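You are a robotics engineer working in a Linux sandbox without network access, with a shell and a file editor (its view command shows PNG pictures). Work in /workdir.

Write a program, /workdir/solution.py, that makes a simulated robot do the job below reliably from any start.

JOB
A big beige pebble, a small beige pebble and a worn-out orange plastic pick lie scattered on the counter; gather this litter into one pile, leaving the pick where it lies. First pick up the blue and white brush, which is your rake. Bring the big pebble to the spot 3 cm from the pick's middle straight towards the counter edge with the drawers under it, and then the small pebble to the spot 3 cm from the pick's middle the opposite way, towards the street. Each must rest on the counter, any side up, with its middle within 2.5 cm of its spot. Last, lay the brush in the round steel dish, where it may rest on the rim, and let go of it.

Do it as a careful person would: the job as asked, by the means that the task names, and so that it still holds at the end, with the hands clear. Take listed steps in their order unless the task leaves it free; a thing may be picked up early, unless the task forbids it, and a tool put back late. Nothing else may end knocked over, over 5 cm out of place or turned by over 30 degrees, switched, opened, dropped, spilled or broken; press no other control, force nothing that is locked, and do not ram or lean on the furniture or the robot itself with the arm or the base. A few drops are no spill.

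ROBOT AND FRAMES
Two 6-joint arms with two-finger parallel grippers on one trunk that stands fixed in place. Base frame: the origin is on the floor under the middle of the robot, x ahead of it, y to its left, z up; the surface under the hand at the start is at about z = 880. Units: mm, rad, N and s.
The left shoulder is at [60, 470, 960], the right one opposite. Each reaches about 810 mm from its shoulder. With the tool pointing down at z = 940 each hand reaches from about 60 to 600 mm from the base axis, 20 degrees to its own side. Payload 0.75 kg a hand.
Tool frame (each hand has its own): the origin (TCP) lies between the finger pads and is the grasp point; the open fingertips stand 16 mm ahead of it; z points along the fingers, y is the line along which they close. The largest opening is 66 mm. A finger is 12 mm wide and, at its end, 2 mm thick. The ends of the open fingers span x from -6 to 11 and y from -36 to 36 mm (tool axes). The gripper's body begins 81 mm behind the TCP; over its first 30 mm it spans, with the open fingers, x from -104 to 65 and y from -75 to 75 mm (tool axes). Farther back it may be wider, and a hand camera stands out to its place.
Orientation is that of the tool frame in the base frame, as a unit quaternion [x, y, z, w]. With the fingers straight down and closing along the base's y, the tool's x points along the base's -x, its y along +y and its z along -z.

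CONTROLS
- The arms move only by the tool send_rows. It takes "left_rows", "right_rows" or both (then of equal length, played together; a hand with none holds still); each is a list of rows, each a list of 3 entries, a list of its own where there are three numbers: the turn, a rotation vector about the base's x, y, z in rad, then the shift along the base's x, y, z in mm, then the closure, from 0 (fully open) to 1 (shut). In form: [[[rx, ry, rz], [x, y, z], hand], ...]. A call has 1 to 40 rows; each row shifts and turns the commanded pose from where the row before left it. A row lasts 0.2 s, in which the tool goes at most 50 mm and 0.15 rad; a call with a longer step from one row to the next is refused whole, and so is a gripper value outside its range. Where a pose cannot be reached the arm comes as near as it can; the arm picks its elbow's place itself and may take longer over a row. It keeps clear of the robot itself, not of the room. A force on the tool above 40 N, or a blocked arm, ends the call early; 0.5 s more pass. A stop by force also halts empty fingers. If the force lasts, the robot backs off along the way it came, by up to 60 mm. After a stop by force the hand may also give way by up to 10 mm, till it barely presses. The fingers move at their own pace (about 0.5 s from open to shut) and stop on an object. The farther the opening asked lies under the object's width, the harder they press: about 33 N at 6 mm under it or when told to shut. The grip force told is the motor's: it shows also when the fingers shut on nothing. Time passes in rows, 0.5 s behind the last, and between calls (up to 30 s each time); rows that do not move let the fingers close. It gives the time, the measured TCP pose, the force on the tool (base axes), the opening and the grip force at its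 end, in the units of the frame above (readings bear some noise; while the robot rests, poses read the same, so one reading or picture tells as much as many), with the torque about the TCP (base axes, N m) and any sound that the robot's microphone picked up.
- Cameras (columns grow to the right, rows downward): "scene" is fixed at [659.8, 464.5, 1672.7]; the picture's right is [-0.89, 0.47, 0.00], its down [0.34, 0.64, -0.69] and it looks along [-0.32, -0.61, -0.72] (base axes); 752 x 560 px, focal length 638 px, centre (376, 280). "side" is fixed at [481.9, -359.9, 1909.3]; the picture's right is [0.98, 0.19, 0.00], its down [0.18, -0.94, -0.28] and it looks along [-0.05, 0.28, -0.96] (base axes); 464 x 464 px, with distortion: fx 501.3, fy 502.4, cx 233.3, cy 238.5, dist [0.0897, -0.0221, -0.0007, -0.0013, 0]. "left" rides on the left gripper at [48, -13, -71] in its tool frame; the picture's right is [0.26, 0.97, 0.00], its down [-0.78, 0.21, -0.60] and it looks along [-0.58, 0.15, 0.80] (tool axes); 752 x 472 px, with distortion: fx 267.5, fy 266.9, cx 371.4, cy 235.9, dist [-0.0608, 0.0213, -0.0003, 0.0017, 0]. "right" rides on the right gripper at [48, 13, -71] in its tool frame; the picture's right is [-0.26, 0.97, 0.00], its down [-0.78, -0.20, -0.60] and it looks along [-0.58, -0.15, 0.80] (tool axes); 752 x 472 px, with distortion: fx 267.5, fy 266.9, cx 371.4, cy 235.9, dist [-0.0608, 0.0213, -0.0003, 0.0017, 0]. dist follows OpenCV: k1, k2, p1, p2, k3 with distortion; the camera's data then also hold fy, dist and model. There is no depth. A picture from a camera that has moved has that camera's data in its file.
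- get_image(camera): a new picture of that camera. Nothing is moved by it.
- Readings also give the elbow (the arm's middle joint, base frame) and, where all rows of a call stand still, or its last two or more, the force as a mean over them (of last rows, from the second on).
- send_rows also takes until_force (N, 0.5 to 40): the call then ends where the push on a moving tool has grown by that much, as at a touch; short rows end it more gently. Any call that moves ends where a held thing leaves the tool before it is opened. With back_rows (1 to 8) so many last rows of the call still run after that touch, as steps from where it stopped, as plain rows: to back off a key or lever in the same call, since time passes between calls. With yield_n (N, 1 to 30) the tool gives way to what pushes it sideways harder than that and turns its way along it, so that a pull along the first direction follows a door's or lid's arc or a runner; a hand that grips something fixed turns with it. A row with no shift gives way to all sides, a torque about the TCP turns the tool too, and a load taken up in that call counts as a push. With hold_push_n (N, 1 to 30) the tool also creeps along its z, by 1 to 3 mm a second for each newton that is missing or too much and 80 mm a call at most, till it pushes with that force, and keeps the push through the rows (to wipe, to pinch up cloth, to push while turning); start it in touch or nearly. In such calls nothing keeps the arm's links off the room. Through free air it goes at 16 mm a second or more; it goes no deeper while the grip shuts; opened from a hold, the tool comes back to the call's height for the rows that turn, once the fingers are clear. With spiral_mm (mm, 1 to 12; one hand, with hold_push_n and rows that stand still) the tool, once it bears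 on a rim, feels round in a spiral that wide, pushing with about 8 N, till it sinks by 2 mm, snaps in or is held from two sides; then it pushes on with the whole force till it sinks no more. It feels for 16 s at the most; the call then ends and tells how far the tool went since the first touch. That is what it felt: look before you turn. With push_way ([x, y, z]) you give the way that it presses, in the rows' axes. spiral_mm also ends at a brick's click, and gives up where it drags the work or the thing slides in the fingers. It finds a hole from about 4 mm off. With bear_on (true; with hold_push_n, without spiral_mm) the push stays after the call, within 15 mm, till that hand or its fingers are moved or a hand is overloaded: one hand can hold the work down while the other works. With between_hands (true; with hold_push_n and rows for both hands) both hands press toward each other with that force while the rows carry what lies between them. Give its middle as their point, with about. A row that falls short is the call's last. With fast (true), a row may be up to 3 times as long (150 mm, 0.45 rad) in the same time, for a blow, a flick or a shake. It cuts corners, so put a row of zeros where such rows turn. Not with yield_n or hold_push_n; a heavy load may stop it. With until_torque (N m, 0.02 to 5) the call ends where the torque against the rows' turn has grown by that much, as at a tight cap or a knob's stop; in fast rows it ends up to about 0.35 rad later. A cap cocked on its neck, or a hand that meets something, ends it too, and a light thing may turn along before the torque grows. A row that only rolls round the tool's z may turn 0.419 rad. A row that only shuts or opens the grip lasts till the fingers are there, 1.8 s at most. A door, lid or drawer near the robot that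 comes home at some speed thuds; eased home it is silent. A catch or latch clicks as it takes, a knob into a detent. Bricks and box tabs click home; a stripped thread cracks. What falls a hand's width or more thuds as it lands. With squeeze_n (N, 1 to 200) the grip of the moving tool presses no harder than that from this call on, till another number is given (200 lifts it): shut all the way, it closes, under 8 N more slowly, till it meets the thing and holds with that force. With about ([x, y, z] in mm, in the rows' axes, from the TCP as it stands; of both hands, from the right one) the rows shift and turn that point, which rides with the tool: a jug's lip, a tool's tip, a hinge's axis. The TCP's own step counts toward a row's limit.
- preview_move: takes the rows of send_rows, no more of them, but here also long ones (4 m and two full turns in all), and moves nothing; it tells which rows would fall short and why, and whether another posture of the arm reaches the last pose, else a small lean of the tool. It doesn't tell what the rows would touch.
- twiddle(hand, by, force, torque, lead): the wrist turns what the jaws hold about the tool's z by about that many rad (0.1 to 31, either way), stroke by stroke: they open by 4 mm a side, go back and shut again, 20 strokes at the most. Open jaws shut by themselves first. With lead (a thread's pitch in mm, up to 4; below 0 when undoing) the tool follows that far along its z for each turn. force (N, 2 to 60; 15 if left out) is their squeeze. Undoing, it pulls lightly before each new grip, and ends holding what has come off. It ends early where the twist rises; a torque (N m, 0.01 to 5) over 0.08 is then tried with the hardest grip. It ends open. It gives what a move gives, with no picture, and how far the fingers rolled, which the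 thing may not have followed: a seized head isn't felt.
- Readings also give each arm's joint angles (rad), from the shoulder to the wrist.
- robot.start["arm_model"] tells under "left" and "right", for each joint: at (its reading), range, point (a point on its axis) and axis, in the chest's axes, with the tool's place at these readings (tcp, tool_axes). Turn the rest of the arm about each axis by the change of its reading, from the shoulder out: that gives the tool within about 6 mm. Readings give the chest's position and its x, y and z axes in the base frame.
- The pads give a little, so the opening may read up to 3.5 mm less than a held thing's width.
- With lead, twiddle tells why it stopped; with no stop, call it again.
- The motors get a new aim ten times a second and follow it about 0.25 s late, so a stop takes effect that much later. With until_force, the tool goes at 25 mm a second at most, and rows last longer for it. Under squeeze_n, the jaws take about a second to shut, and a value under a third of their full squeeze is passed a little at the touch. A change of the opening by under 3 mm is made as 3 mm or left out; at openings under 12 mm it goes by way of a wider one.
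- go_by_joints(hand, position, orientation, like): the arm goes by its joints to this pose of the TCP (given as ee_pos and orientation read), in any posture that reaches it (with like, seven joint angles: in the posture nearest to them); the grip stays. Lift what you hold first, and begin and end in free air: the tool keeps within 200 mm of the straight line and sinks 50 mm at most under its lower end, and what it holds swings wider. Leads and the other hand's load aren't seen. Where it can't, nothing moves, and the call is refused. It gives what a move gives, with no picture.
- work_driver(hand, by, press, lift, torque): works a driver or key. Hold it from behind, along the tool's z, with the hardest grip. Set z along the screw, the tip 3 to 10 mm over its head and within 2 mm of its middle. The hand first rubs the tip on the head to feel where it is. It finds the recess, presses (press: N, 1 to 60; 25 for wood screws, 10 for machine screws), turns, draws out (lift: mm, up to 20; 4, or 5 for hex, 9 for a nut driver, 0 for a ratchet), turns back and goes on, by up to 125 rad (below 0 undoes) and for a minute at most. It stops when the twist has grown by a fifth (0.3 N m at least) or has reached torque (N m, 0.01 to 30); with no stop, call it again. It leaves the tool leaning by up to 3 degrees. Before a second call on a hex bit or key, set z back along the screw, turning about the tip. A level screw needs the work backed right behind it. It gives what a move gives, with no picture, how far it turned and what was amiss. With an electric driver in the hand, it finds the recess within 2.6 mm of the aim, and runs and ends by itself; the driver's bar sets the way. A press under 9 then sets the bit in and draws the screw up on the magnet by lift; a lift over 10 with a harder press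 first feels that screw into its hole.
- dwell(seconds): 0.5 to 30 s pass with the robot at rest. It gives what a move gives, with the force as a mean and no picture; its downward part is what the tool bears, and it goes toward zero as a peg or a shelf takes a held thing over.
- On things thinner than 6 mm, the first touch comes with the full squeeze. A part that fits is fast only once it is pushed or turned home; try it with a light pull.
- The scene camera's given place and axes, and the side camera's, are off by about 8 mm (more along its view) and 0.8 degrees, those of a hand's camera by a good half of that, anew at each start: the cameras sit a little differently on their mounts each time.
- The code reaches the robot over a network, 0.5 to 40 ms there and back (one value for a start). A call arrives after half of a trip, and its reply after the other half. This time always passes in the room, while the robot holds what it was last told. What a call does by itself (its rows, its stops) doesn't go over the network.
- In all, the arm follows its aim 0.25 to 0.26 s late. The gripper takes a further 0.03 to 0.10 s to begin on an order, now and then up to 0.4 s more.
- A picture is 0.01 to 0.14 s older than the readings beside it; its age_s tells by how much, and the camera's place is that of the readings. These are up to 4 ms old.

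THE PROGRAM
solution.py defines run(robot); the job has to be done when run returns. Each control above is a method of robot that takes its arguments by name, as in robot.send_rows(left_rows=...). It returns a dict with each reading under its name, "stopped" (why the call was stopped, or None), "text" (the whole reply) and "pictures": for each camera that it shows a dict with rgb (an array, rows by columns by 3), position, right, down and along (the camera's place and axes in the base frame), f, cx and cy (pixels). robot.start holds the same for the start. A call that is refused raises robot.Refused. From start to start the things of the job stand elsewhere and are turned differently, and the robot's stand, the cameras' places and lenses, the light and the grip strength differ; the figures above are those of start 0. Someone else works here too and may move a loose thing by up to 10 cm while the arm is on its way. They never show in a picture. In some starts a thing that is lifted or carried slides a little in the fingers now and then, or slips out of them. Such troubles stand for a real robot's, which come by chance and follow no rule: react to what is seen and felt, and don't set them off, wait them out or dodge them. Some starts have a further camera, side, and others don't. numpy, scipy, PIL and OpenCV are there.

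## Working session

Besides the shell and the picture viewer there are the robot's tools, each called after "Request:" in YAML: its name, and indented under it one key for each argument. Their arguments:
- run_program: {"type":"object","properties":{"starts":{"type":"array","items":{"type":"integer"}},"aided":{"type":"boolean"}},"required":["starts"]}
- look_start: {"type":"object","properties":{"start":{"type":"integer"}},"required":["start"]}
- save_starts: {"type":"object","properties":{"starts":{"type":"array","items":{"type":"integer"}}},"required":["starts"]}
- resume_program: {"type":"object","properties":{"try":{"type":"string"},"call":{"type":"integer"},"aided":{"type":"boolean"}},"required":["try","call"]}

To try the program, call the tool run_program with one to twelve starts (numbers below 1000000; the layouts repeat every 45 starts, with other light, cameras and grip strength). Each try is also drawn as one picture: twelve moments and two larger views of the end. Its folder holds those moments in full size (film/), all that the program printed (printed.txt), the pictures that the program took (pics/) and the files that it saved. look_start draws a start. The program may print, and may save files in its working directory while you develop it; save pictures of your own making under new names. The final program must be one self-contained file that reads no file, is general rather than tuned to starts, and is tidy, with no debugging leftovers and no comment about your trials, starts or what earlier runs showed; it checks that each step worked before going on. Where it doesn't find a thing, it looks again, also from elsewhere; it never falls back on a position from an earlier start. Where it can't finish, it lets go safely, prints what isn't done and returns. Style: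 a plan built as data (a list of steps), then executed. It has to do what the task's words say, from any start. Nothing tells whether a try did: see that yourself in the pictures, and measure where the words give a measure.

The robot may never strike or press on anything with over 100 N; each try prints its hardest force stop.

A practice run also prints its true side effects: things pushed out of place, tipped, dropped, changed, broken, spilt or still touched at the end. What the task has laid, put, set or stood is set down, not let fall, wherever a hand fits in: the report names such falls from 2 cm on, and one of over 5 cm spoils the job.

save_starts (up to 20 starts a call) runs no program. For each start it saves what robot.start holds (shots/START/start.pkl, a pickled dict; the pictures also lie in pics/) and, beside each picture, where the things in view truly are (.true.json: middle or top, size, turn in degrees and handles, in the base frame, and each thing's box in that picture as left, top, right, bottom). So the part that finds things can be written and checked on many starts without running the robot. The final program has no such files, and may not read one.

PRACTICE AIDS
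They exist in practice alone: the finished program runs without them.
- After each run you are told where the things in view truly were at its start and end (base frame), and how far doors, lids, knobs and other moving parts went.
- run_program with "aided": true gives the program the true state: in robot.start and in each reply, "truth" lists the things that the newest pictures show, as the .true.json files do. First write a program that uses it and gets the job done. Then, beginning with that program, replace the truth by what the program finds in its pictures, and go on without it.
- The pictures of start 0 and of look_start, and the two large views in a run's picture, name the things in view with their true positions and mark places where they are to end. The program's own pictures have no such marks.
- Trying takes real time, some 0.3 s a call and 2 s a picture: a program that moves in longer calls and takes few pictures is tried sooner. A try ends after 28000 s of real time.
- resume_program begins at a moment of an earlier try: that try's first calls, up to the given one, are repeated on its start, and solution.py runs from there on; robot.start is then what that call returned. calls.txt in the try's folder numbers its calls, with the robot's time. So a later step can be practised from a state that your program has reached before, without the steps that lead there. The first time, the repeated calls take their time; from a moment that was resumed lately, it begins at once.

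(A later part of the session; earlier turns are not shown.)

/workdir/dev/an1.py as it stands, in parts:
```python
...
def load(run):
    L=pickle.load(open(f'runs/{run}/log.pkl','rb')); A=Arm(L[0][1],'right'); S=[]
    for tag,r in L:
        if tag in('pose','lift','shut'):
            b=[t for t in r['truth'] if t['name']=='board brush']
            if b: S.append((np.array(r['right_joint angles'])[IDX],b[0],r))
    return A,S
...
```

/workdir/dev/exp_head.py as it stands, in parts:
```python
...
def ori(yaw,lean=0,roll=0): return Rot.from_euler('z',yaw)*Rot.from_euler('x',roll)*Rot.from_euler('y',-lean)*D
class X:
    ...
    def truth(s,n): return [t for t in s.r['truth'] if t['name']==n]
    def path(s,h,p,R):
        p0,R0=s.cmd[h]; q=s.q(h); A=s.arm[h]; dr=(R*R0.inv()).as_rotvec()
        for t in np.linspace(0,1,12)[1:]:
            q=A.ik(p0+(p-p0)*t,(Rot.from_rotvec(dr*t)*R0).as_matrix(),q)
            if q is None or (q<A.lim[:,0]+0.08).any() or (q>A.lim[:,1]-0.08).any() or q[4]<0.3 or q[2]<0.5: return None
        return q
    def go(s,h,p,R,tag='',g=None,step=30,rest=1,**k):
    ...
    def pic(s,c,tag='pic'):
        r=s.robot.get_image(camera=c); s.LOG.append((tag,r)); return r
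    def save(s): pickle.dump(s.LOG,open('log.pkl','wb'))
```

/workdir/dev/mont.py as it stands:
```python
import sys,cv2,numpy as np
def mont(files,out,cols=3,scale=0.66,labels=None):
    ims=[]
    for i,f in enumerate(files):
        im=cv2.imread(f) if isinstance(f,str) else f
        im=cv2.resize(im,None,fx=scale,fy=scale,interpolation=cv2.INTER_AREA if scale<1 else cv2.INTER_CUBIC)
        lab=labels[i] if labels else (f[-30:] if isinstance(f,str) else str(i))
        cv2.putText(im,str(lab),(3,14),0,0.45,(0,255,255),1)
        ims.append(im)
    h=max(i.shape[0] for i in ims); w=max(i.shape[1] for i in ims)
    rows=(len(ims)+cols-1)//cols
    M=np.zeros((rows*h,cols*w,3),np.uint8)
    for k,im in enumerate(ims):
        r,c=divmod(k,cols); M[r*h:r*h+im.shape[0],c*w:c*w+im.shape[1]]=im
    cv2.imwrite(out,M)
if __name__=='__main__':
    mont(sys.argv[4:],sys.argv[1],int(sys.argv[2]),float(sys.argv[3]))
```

View /workdir/view/b.png

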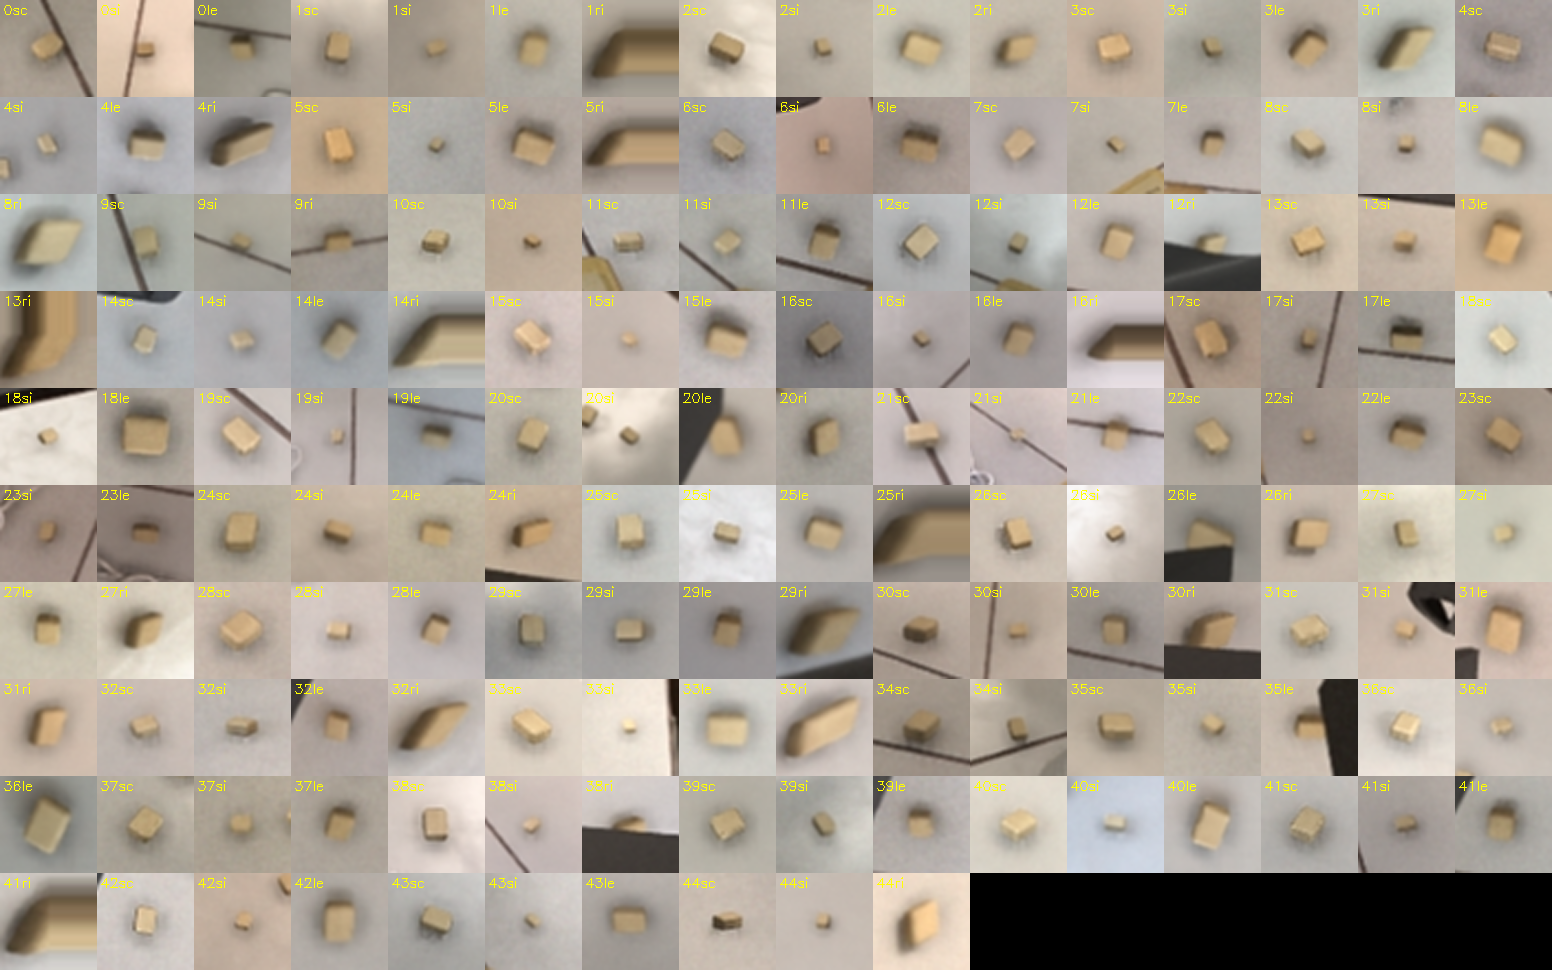

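```bash
cd /workdir; cat > dev/exp4.py <<'E'
def run(robot):
    import io,contextlib
    x=X(robot); H='right'
    with contextlib.redirect_stdout(io.StringIO()):
      x.go('left',[150,380,1100],D,'left away'); x.pic('scene')
      pts=[np.array(t['centre']) for t in x.r['truth'] if t['name'] in('pebble','orange opening pick','board brush')]
      edge=x.truth('repair counter')[0]['centre'][0]-405
      rng=np.random.default_rng(2); n=0
      for it in range(20000):
        tgt=pts[rng.integers(len(pts))]*0.6+pts[rng.integers(len(pts))]*0.4
        R=ori(rng.uniform(-np.pi,np.pi),rng.uniform(-0.15,0.45),rng.uniform(-0.3,0.3))
        d=rng.uniform(130,330); look=R.apply([-np.sin(a:=rng.uniform(0.2,0.5)),0,np.cos(a)])
        p=tgt-look*d-R.apply([48,13,-71])
        if p[2]<935 or not 150<p[0]<edge+200 or (R*x.cmd[H][1].inv()).magnitude()>1.3 or np.linalg.norm(p-x.cmd[H][0])>300: continue
        q=x.path(H,p,R)
        if q is None or q[2]<0.6: continue
        x.go(H,p,R,'pose'); x.pic(H)
        n+=1
        if n>=40: break
    x.save()
E
cat dev/exp_head.py dev/exp4.py > solution.py
```

```text
(no output)
```

Request:
run_program:
  starts: [2,17,20,26]
  aided: true

```text
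start 2: the program ran to its end; ended at 89 s after 82 calls; force stops 0; side effects: board brush lies in screw dish, not on its rim; picture: runs/007_start2/film.png
truly, at the start (base frame, mm): board brush middle [331.0, -377.0, 888.0], turned -20.0 degrees; pebble middle [288.0, 26.0, 885.0], turned -143.0 degrees; repair counter middle [636.0, 176.0, 441.0], turned -90.0 degrees; pebble middle [362.0, 94.0, 884.0], turned -98.0 degrees; steel parts dish middle [645.0, -222.0, 901.0], turned 104.0 degrees; orange opening pick middle [366.0, -40.0, 880.0], turned -90.0 degrees; tool drawer middle [417.0, -13.0, 761.0], slid to 0.0 (shut 0.0, open 340.0); lid middle [605.0, -78.0, 1090.0], turned 180.0 degrees; yellowed printed case middle [574.0, 154.0, 885.0], turned -91.0 degrees; cleaning alcohol bottle middle [605.0, -78.0, 986.0], turned 180.0 degrees; white usb cable middle [623.0, 50.0, 885.0]; usb cable plug middle [681.0, 64.0, 884.0], turned -128.0 degrees; lid middle [700.0, -72.0, 1070.0], turned 180.0 degrees; heater temperature dial middle [546.0, -460.0, 917.0], turned to 0.0 degrees (shut -135.0, open 135.0); silver foil battery middle [625.0, 249.0, 885.0], turned -109.0 degrees; contact cleaner can middle [700.0, -72.0, 977.0], turned 180.0 degrees
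truly, at the end (base frame, mm): board brush middle [331.0, -377.0, 888.0], turned -20.0 degrees; pebble middle [288.0, 26.0, 885.0], turned -143.0 degrees; repair counter middle [636.0, 176.0, 441.0], turned -90.0 degrees; pebble middle [362.0, 94.0, 884.0], turned -98.0 degrees; steel parts dish middle [645.0, -222.0, 901.0], turned 104.0 degrees; orange opening pick middle [366.0, -40.0, 880.0], turned -90.0 degrees; tool drawer middle [417.0, -13.0, 761.0], slid to 0.0 (shut 0.0, open 340.0); cleaning alcohol bottle middle [605.0, -78.0, 986.0], turned 180.0 degrees; lid middle [605.0, -78.0, 1090.0], turned 180.0 degrees; battery drawer middle [416.0, -13.0, 618.0], slid to 0.0 (shut 0.0, open 340.0); white usb cable middle [623.0, 50.0, 885.0]; ticket drawer middle [415.0, -465.0, 752.0], slid to 0.0 (shut 0.0, open 340.0); yellowed printed case middle [574.0, 154.0, 885.0], turned -91.0 degrees; contact cleaner can middle [700.0, -72.0, 977.0], turned 180.0 degrees; heater temperature dial middle [546.0, -460.0, 917.0], turned to 0.0 degrees (shut -135.0, open 135.0); lid middle [700.0, -72.0, 1070.0], turned 180.0 degrees
truly, parts that move: tool drawer slides from 0 (shut) to 340 (open) mm: 0 at the start, 0 to 0 on the way, 0 at the end; heater temperature dial turns from -135 (shut) to 135 (open) degrees: 0 at the start, 0 to 0 on the way, 0 at the end; ticket drawer slides from 0 (shut) to 340 (open) mm: 0 at the start, 0 to 0 on the way, 0 at the end; battery drawer slides from 0 (shut) to 340 (open) mm: 0 at the start, 0 to 0 on the way, 0 at the end; heater switch turns from -9 (shut) to 9 (open) degrees: -9 at the start, -9 to -9 on the way, -9 at the end; screen cleaner trigger turns from 0 (shut) to 20 (open) degrees: -0 at the start, -0 to -0 on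 the way, -0 at the end; hutch socket switch turns from -8 (shut) to 8 (open) degrees: -8 at the start, -8 to -8 on the way, -8 at the end

start 17: the program ran to its end; ended at 90 s after 82 calls; force stops 0; side effects: board brush lies in screw dish, not on its rim; picture: runs/007_start17/film.png
truly, at the start (base frame, mm): board brush middle [433.0, -168.0, 888.0], turned 103.0 degrees; pebble middle [374.0, 106.0, 885.0], turned 89.0 degrees; repair counter middle [636.0, 176.0, 441.0], turned -90.0 degrees; pebble middle [474.0, 39.0, 884.0], turned 93.0 degrees; steel parts dish middle [566.0, -239.0, 901.0], turned 1.0 degrees; orange opening pick middle [391.0, -17.0, 880.0], turned -90.0 degrees; tool drawer middle [417.0, -13.0, 761.0], slid to 0.0 (shut 0.0, open 340.0); lid middle [605.0, -78.0, 1090.0], turned 180.0 degrees; yellowed printed case middle [574.0, 154.0, 885.0], turned -91.0 degrees; cleaning alcohol bottle middle [605.0, -78.0, 986.0], turned -180.0 degrees; white usb cable middle [623.0, 50.0, 885.0]; lid middle [700.0, -72.0, 1070.0], turned 180.0 degrees; heater temperature dial middle [546.0, -460.0, 917.0], turned to 0.0 degrees (shut -135.0, open 135.0); usb cable plug middle [681.0, 64.0, 884.0], turned -128.0 degrees; silver foil battery middle [625.0, 249.0, 885.0], turned -109.0 degrees; contact cleaner can middle [700.0, -72.0, 977.0], turned 180.0 degrees
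truly, at the end (base frame, mm): board brush middle [433.0, -168.0, 888.0], turned 103.0 degrees; pebble middle [374.0, 106.0, 885.0], turned 89.0 degrees; repair counter middle [636.0, 176.0, 441.0], turned -90.0 degrees; pebble middle [474.0, 39.0, 884.0], turned 93.0 degrees; steel parts dish middle [566.0, -239.0, 901.0], turned 1.0 degrees; orange opening pick middle [391.0, -17.0, 880.0], turned -90.0 degrees; lid middle [605.0, -78.0, 1090.0], turned 180.0 degrees; cleaning alcohol bottle middle [605.0, -78.0, 986.0], turned -180.0 degrees; tool drawer middle [417.0, -13.0, 761.0], slid to 0.0 (shut 0.0, open 340.0); white usb cable middle [623.0, 50.0, 885.0]; yellowed printed case middle [574.0, 154.0, 885.0], turned -91.0 degrees; lid middle [700.0, -72.0, 1070.0], turned 180.0 degrees; contact cleaner can middle [700.0, -72.0, 977.0], turned 180.0 degrees; usb cable plug middle [681.0, 64.0, 884.0], turned -128.0 degrees; battery drawer middle [416.0, -13.0, 618.0], slid to 0.0 (shut 0.0, open 340.0)
truly, parts that move: tool drawer slides from 0 (shut) to 340 (open) mm: 0 at the start, 0 to 0 on the way, 0 at the end; heater temperature dial turns from -135 (shut) to 135 (open) degrees: 0 at the start, 0 to 0 on the way, 0 at the end; battery drawer slides from 0 (shut) to 340 (open) mm: 0 at the start, 0 to 0 on the way, 0 at the end; hutch socket switch turns from -8 (shut) to 8 (open) degrees: -8 at the start, -8 to -8 on the way, -8 at the end; heater switch turns from -9 (shut) to 9 (open) degrees: -9 at the start, -9 to -9 on the way, -9 at the end; screen cleaner trigger turns from 0 (shut) to 20 (open) degrees: -0 at the start, -0 to -0 on the way, -0 at the end

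start 20: the program ran to its end; ended at 89 s after 82 calls; force stops 0; side effects: board brush lies in screw dish, not on its rim; picture: runs/007_start20/film.png
truly, at the start (base frame, mm): board brush middle [359.0, -191.0, 888.0], turned -160.0 degrees; pebble middle [347.0, -85.0, 885.0], turned 120.0 degrees; repair counter middle [636.0, 176.0, 441.0], turned -90.0 degrees; pebble middle [387.0, -62.0, 884.0], turned 14.0 degrees; steel parts dish middle [583.0, -228.0, 901.0], turned -11.0 degrees; orange opening pick middle [281.0, -85.0, 880.0], turned -90.0 degrees; tool drawer middle [417.0, -13.0, 761.0], slid to 0.0 (shut 0.0, open 340.0); lid middle [605.0, -78.0, 1090.0], turned 180.0 degrees; cleaning alcohol bottle middle [605.0, -78.0, 986.0], turned 180.0 degrees; yellowed printed case middle [574.0, 154.0, 885.0], turned -91.0 degrees; white usb cable middle [623.0, 50.0, 885.0]; heater temperature dial middle [546.0, -460.0, 917.0], turned to 0.0 degrees (shut -135.0, open 135.0); screen cleaner trigger middle [555.0, -589.0, 1060.0], turned to -0.0 degrees (shut 0.0, open 20.0); lid middle [700.0, -72.0, 1070.0], turned 180.0 degrees; heater switch middle [550.0, -508.0, 918.0], turned to -9.0 degrees (shut -9.0, open 9.0); contact cleaner can middle [700.0, -72.0, 977.0], turned 180.0 degrees
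truly, at the end (base frame, mm): board brush middle [359.0, -191.0, 888.0], turned -160.0 degrees; pebble middle [347.0, -85.0, 885.0], turned 120.0 degrees; repair counter middle [636.0, 176.0, 441.0], turned -90.0 degrees; pebble middle [387.0, -62.0, 884.0], turned 14.0 degrees; steel parts dish middle [583.0, -228.0, 901.0], turned -11.0 degrees; orange opening pick middle [281.0, -85.0, 880.0], turned -90.0 degrees; tool drawer middle [417.0, -13.0, 761.0], slid to 0.0 (shut 0.0, open 340.0); cleaning alcohol bottle middle [605.0, -78.0, 986.0], turned 180.0 degrees; lid middle [605.0, -78.0, 1090.0], turned 180.0 degrees; white usb cable middle [623.0, 50.0, 885.0]; contact cleaner can middle [700.0, -72.0, 977.0], turned 180.0 degrees; lid middle [700.0, -72.0, 1070.0], turned 180.0 degrees; heater temperature dial middle [546.0, -460.0, 917.0], turned to 0.0 degrees (shut -135.0, open 135.0); yellowed printed case middle [574.0, 154.0, 885.0], turned -91.0 degrees; battery drawer middle [416.0, -13.0, 618.0], slid to 0.0 (shut 0.0, open 340.0); usb cable plug middle [681.0, 64.0, 884.0], turned -128.0 degrees
truly, parts that move: tool drawer slides from 0 (shut) to 340 (open) mm: 0 at the start, 0 to 0 on the way, 0 at the end; heater temperature dial turns from -135 (shut) to 135 (open) degrees: 0 at the start, 0 to 0 on the way, 0 at the end; screen cleaner trigger turns from 0 (shut) to 20 (open) degrees: -0 at the start, -0 to -0 on the way, -0 at the end; heater switch turns from -9 (shut) to 9 (open) degrees: -9 at the start, -9 to -9 on the way, -9 at the end; hutch socket switch turns from -8 (shut) to 8 (open) degrees: -8 at the start, -8 to -8 on the way, -8 at the end; battery drawer slides from 0 (shut) to 340 (open) mm: 0 at the start, 0 to 0 on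 the way, 0 at the end; ticket drawer slides from 0 (shut) to 340 (open) mm: 0 at the start, 0 to 0 on the way, 0 at the end

start 26: the program ran to its end; ended at 87 s after 82 calls; force stops 0; side effects: board brush lies in screw dish, not on its rim; picture: runs/007_start26/film.png
truly, at the start (base frame, mm): board brush middle [353.0, -184.0, 888.0], turned -71.0 degrees; pebble middle [356.0, 150.0, 885.0], turned -19.0 degrees; repair counter middle [636.0, 176.0, 441.0], turned -90.0 degrees; pebble middle [338.0, -24.0, 884.0], turned -104.0 degrees; steel parts dish middle [574.0, -217.0, 901.0], turned -90.0 degrees; orange opening pick middle [404.0, -119.0, 880.0], turned -90.0 degrees; tool drawer middle [417.0, -13.0, 761.0], slid to 0.0 (shut 0.0, open 340.0); lid middle [605.0, -78.0, 1090.0], turned 180.0 degrees; yellowed printed case middle [574.0, 154.0, 885.0], turned -91.0 degrees; cleaning alcohol bottle middle [605.0, -78.0, 986.0], turned -180.0 degrees; white usb cable middle [623.0, 50.0, 885.0]; lid middle [700.0, -72.0, 1070.0], turned 180.0 degrees; heater temperature dial middle [546.0, -460.0, 917.0], turned to 0.0 degrees (shut -135.0, open 135.0); usb cable plug middle [681.0, 64.0, 884.0], turned -128.0 degrees; silver foil battery middle [625.0, 249.0, 885.0], turned -109.0 degrees; contact cleaner can middle [700.0, -72.0, 977.0], turned 180.0 degrees
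truly, at the end (base frame, mm): board brush middle [353.0, -184.0, 888.0], turned -71.0 degrees; pebble middle [356.0, 150.0, 885.0], turned -19.0 degrees; repair counter middle [636.0, 176.0, 441.0], turned -90.0 degrees; pebble middle [338.0, -24.0, 884.0], turned -104.0 degrees; steel parts dish middle [574.0, -217.0, 901.0], turned -90.0 degrees; orange opening pick middle [404.0, -119.0, 880.0], turned -90.0 degrees; cleaning alcohol bottle middle [605.0, -78.0, 986.0], turned -180.0 degrees; tool drawer middle [417.0, -13.0, 761.0], slid to 0.0 (shut 0.0, open 340.0); lid middle [605.0, -78.0, 1090.0], turned 180.0 degrees; white usb cable middle [623.0, 50.0, 885.0]; yellowed printed case middle [574.0, 154.0, 885.0], turned -91.0 degrees; contact cleaner can middle [700.0, -72.0, 977.0], turned 180.0 degrees; lid middle [700.0, -72.0, 1070.0], turned 180.0 degrees; usb cable plug middle [681.0, 64.0, 884.0], turned -128.0 degrees; battery drawer middle [416.0, -13.0, 618.0], slid to 0.0 (shut 0.0, open 340.0); silver foil battery middle [625.0, 249.0, 885.0], turned -109.0 degrees
truly, parts that move: tool drawer slides from 0 (shut) to 340 (open) mm: 0 at the start, 0 to 0 on the way, 0 at the end; heater temperature dial turns from -135 (shut) to 135 (open) degrees: 0 at the start, 0 to 0 on the way, 0 at the end; heater switch turns from -9 (shut) to 9 (open) degrees: -9 at the start, -9 to -9 on the way, -9 at the end; ticket drawer slides from 0 (shut) to 340 (open) mm: 0 at the start, 0 to 0 on the way, 0 at the end; battery drawer slides from 0 (shut) to 340 (open) mm: 0 at the start, 0 to 0 on the way, 0 at the end; hutch socket switch turns from -8 (shut) to 8 (open) degrees: -8 at the start, -8 to -8 on the way, -8 at the end; screen cleaner trigger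 turns from 0 (shut) to 20 (open) degrees: -0 at the start, -0 to -0 on the way, -0 at the end
```

```bash
cd /workdir; ls runs; python3 dev/mont.py view/a.png 4 0.53 $(ls runs/007_start2/pics/*right.png | sed -n '2,13p') $(ls runs/007_start20/pics/*right.png | sed -n '2,9p')
```

```text
004_start5
005_start1
005_start5
005_start9
006_start1
006_start5
007_start17
007_start2
007_start20
007_start26
```

View /workdir/view/a.png

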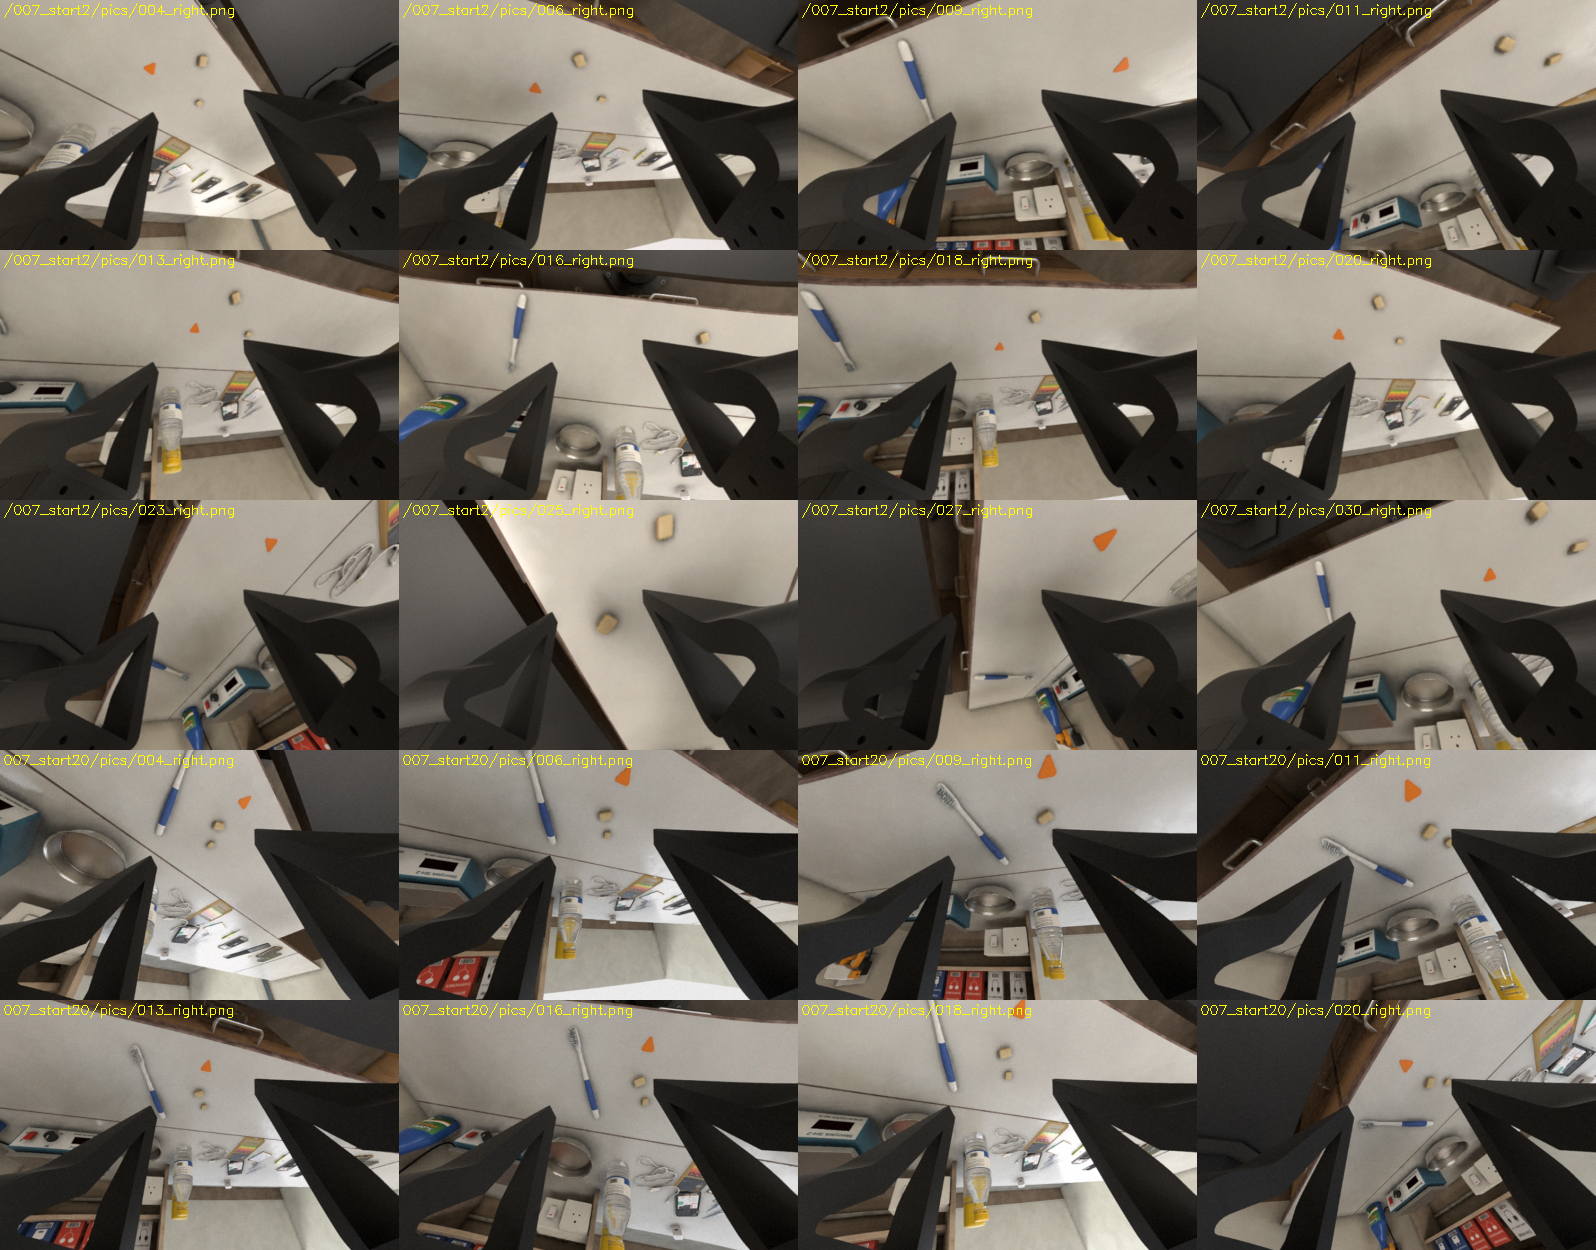

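```bash
cd /workdir; cat > dev/see.py <<'E'
import numpy as np, cv2
from scipy import ndimage as ndi
TOP=880.
class View:
    def __init__(s,p,R=None,C=None):
        s.rgb=p['rgb']; s.R=np.array([p['right'],p['down'],p['along']],float) if R is None else R
        s.C=np.array(p['position'],float) if C is None else C
        s.f=np.array([p['f'],p.get('fy',p['f'])]); s.c=np.array([p['cx'],p['cy']]); s.dist=np.array(p.get('dist',[0]*5),float)
    def pixels(s,X):
        c=(X-s.C)@s.R.T; z=np.maximum(c[...,2],1e-3); x=np.clip(c[...,0]/z,-3,3); y=np.clip(c[...,1]/z,-3,3)
        k1,k2,p1,p2,k3=s.dist; r2=x*x+y*y; g=1+r2*(k1+r2*(k2+r2*k3))
        uv=np.stack([x*g+2*p1*x*y+p2*(r2+2*x*x),y*g+p1*(r2+2*y*y)+2*p2*x*y],-1)*s.f+s.c
        uv[(c[...,2]<5)|(r2>3.6)]=-1e4
        return uv
    def ray(s,X):
        d=(np.asarray(X)-s.C)@s.R.T; return d/np.linalg.norm(d,axis=-1,keepdims=True)
class Map:
    def __init__(s,v,z,box=(150,800,-680,380),res=1.):
        s.v=v; s.z=z; s.o=np.array([box[0],box[2]],float); s.res=res
        x,y=np.meshgrid(np.arange(box[0],box[1],res),np.arange(box[2],box[3],res),indexing='ij')
        X=np.stack([x,y,np.full_like(x,z)],-1); uv=v.pixels(X).astype(np.float32)
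        h,w=v.rgb.shape[:2]
        s.rgb=cv2.remap(v.rgb,uv[...,0],uv[...,1],cv2.INTER_LINEAR).astype(np.float32)
        d=np.linalg.norm(X-v.C,axis=-1); s.steep=(v.C[2]-z)/d
        s.seen=(uv[...,0]>1)&(uv[...,0]<w-2)&(uv[...,1]>1)&(uv[...,1]<h-2)&(s.steep>0.25)
        s.lum=s.rgb.mean(-1); r,g,b=np.moveaxis(s.rgb,-1,0)
        s.yellow=((r+g)/2-b)/(s.lum+15); s.red=(r-g)/(s.lum+15)
        s.white=np.percentile(s.lum[s.seen],75) if s.seen.any() else 255
        s.lit=s.seen&(s.lum>0.5*s.white)
    def around(s,a,size=60):
        k=4; sm=cv2.resize(a,None,fx=1/k,fy=1/k,interpolation=cv2.INTER_AREA); ok=cv2.resize(s.lit.astype(np.float32),sm.shape[::-1],interpolation=cv2.INTER_AREA)>0.99
        if not ok.any(): return np.zeros_like(a)
        i=ndi.distance_transform_edt(~ok,return_distances=False,return_indices=True); sm=sm[i[0],i[1]]
        lo,hi=sm.min(),sm.max()+1e-6
        m=cv2.medianBlur(((sm-lo)/(hi-lo)*255).astype(np.uint8),int(size/k/s.res)|1)
        return cv2.resize(m.astype(np.float32)/255*(hi-lo)+lo,a.shape[::-1],interpolation=cv2.INTER_LINEAR)
    def point(s,ij): 
        ij=np.asarray(ij,float); return np.concatenate([s.o+ij*s.res,np.full(ij.shape[:-1]+(1,),s.z)],-1)
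def blobs(m,d,thr,amin,amax):
    lab,n=ndi.label((d>thr)&m.seen); out=[]
    for k,sl in enumerate(ndi.find_objects(lab)):
        a=(lab[sl]==k+1).sum()*m.res**2
        if not amin<a<amax*2.5: continue
        P=int(12/m.res); sl=tuple(slice(max(0,t.start-P),t.stop+P) for t in sl)
        b=lab[sl]==k+1; dd=d[sl]; pk=np.percentile(dd[b],70)
        l2,_=ndi.label((dd>pk/2)&m.seen[sl]); ids,c=np.unique(l2[b&(l2>0)],return_counts=True); b=ndi.binary_fill_holes(l2==ids[c.argmax()])
        a=b.sum()*m.res**2
        if not amin<a<amax: continue
        dist=ndi.distance_transform_edt(~b)*m.res
        ij=np.argwhere(b)+[sl[0].start,sl[1].start]
        ring=(dist>2.5)&(dist<7)
        out.append(dict(p=m.point(ij.mean(0)),area=a,peak=pk,ij=ij,sl=sl,b=b,ring=ring,free=m.lit[sl][ring].mean(),ev=np.sqrt(np.linalg.eigvalsh(np.cov(ij.T)))*m.res))
    return out
def litter(m):
    dy=cv2.GaussianBlur(m.yellow-m.around(m.yellow),(0,0),0.8); dr=cv2.GaussianBlur(m.red-m.around(m.red),(0,0),0.8)
    bl=m.around(m.lum)
    dy[m.lum<0.2*bl]=0
    out=blobs(m,dy,0.09,60,1200)
    for o in out:
        sl,b,ring=o['sl'],o['b'],o['ring']
        o['y']=np.median(dy[sl][b]); o['r']=np.median(dr[sl][b]); o['l']=np.median((m.lum/bl)[sl][b]); o['ry']=np.percentile(np.abs(dy[sl][ring]),85)
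        o['steep']=m.steep[tuple(o['ij'][0])]
    return out
E
cat > dev/t1.py <<'E'
import sys; sys.path.insert(0,'dev')
from see import *; from tab import truth; import pickle,time
np.set_printoptions(suppress=True,precision=2,linewidth=200)
rows=[]
for s in range(60):
    d=pickle.load(open(f'shots/{s}/start.pkl','rb')); T=truth(s); edge=T['repair counter']['centre'][0]-405.5
    for c,p in d['pictures'].items():
        v=View(p); m=Map(v,884); L=litter(m)
        tr={t['name'] if t['name']!='pebble' else ('big' if t['size'][0]>19 else 'small'):t for t in __import__('json').load(open(f'shots/{s}/pics/000_{c}.true.json'))['things']}
        for o in L: o['cls']='-'
        for n in('big','small','orange opening pick'):
            t=tr.get(n)
            if t and 'box' in t:
                b=t['box']; uv=np.array([(b[0]+b[2])/2,(b[1]+b[3])/2])
                ds=[np.linalg.norm(v.pixels(o['p'][None])[0]-uv) for o in L]
                if ds and min(ds)<5: L[int(np.argmin(ds))]['cls']=n[:3]
                elif c in('scene','side'): print('miss',s,c,n,b)
        for o in L: rows.append((s,c,o['cls'],o['p'][0]-edge,o['p'][1],o['area'],o['y'],o['r'],o['l'],o['ry'],o['free'],o['ev'][0],o['ev'][1],o['steep']))
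pickle.dump(rows,open('dev/rows.pkl','wb'))
for cls in('big','sma','ora','-'):
    A=np.array([r[3:] for r in rows if r[2]==cls]); print(cls,len(A),' x y area yel red lum ringy free ev0 ev1 steep'); print(np.percentile(A,[0,2,10,50,90,98,100],axis=0))
E
time python3 dev/t1.py
```

```text
miss 13 scene orange opening pick [240, 388, 260, 403]/workdir/dev/see.py:52: RuntimeWarning: Mean of empty slice.
  out.append(dict(p=m.point(ij.mean(0)),area=a,peak=pk,ij=ij,sl=sl,b=b,ring=ring,free=m.lit[sl][ring].mean(),ev=np.sqrt(np.linalg.eigvalsh(np.cov(ij.T)))*m.res))
numpy/_core/_methods.py:144: RuntimeWarning: invalid value encountered in scalar divide
  ret = ret.dtype.type(ret / rcount)
Traceback (most recent call last):
  File "/workdir/dev/t1.py", line 8, in <module>
    v=View(p); m=Map(v,884); L=litter(m)
                               ~~~~~~^^^
  File "/workdir/dev/see.py", line 61, in litter
    o['y']=np.median(dy[sl][b]); o['r']=np.median(dr[sl][b]); o['l']=np.median((m.lum/bl)[sl][b]); o['ry']=np.percentile(np.abs(dy[sl][ring]),85)
                                                                                                           ~~~~~~~~~~~~~^^^^^^^^^^^^^^^^^^^^^^^^^
IndexError: index -1 is out of bounds for axis 0 with size 0

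real	0m8.261s
user	0m7.816s
sys	0m0.833s
```

```bash
cd /workdir; sed -i 's/        ring=(dist>2.5)&(dist<7)/        ring=(dist>2.5)\&(dist<7)\n        if not ring.any(): continue/' dev/see.py; time python3 dev/t1.py
```

```text
miss 13 scene orange opening pick [240, 388, 260, 403]
miss 24 side orange opening pick [203, 289, 210, 299]
miss 35 scene orange opening pick [227, 330, 244, 343]
miss 44 scene orange opening pick [219, 358, 236, 362]
miss 54 scene small [374, 383, 387, 399]
miss 55 scene big [323, 356, 342, 372]
big 201  x y area yel red lum ringy free ev0 ev1 steep
[[  -2.25 -139.12  110.      0.15    0.06    0.49    0.01    0.51    1.68    5.6     0.28]
 [  11.34  -92.25  343.      0.17    0.07    0.59    0.01    0.62    4.06    5.94    0.43]
 [  31.72  -27.73  369.      0.18    0.08    0.79    0.01    0.95    4.62    6.08    0.65]
 [ 106.73   74.53  416.      0.22    0.1     0.89    0.03    1.      5.03    6.67    0.8 ]
 [ 187.38  157.27  485.      0.24    0.11    0.94    0.04    1.      5.77    7.64    0.94]
 [ 205.52  226.68  624.      0.25    0.12    0.95    0.05    1.      6.15    9.86    0.97]
 [ 219.21  250.58 1000.      0.26    0.15    0.98    0.06    1.      6.43   12.53    0.99]]
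sma 201  x y area yel red lum ringy free ev0 ev1 steep
[[  32.58 -106.69  142.      0.12    0.05    0.53    0.01    0.54    2.48    4.68    0.25]
 [  49.29  -64.55  220.      0.15    0.07    0.61    0.01    0.63    3.48    4.75    0.44]
 [  83.05  -32.39  241.      0.17    0.07    0.76    0.01    0.95    3.71    4.95    0.65]
 [ 162.31   62.85  277.      0.21    0.09    0.89    0.02    1.      4.09    5.36    0.79]
 [ 250.5   143.96  321.      0.24    0.11    0.94    0.04    1.      4.68    6.31    0.92]
 [ 281.41  166.04  397.      0.26    0.12    0.96    0.05    1.      4.93    7.78    0.98]
 [ 298.15  185.02  669.      0.27    0.13    0.98    0.06    1.      5.12   10.72    0.99]]
ora 190  x y area yel red lum ringy free ev0 ev1 steep
[[  45.34 -285.88   86.      0.31    0.3     0.63    0.01    0.54    1.36    3.34    0.32]
 [  64.23 -270.49  141.12    0.4     0.37    0.65    0.01    0.59    2.68    4.34    0.46]
 [  86.11 -208.12  283.1     0.47    0.44    0.67    0.02    0.66    4.37    5.48    0.63]
 [ 158.9   -77.64  328.      0.67    0.59    0.7     0.04    1.      4.92    5.78    0.79]
 [ 230.52    9.87  365.4     0.83    0.69    0.74    0.09    1.      5.23    6.01    0.9 ]
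 [ 267.82   47.04  400.66    0.85    0.71    0.77    0.1     1.      5.56    6.25    0.98]
 [ 277.45   55.7   420.      0.91    0.72    0.82    0.1     1.      5.77    6.42    1.  ]]
- 2490  x y area yel red lum ringy free ev0 ev1 steep
[[-119.75 -675.65   61.      0.07   -0.5     0.2     0.      0.      0.48    2.71    0.25]
 [ -46.24 -653.81   78.56    0.07   -0.01    0.21    0.      0.      0.57    3.69    0.37]
 [  -3.96 -522.75  136.      0.08    0.04    0.25    0.01    0.      1.09    4.86    0.43]
 [ 372.98  -28.37  357.      0.12    0.09    0.6     0.04    0.65    2.93   11.89    0.61]
 [ 509.02  256.57  925.      0.31    0.15    0.97    0.16    1.      6.7    24.84    0.89]
 [ 553.44  345.84 1135.      0.48    0.59    1.05    0.4     1.      9.28   45.82    0.98]
 [ 566.2   377.44 1199.      0.79    1.02    1.51    0.83    1.     15.28  153.49    1.  ]]
real	0m23.247s
user	0m22.092s
sys	0m1.924s
```

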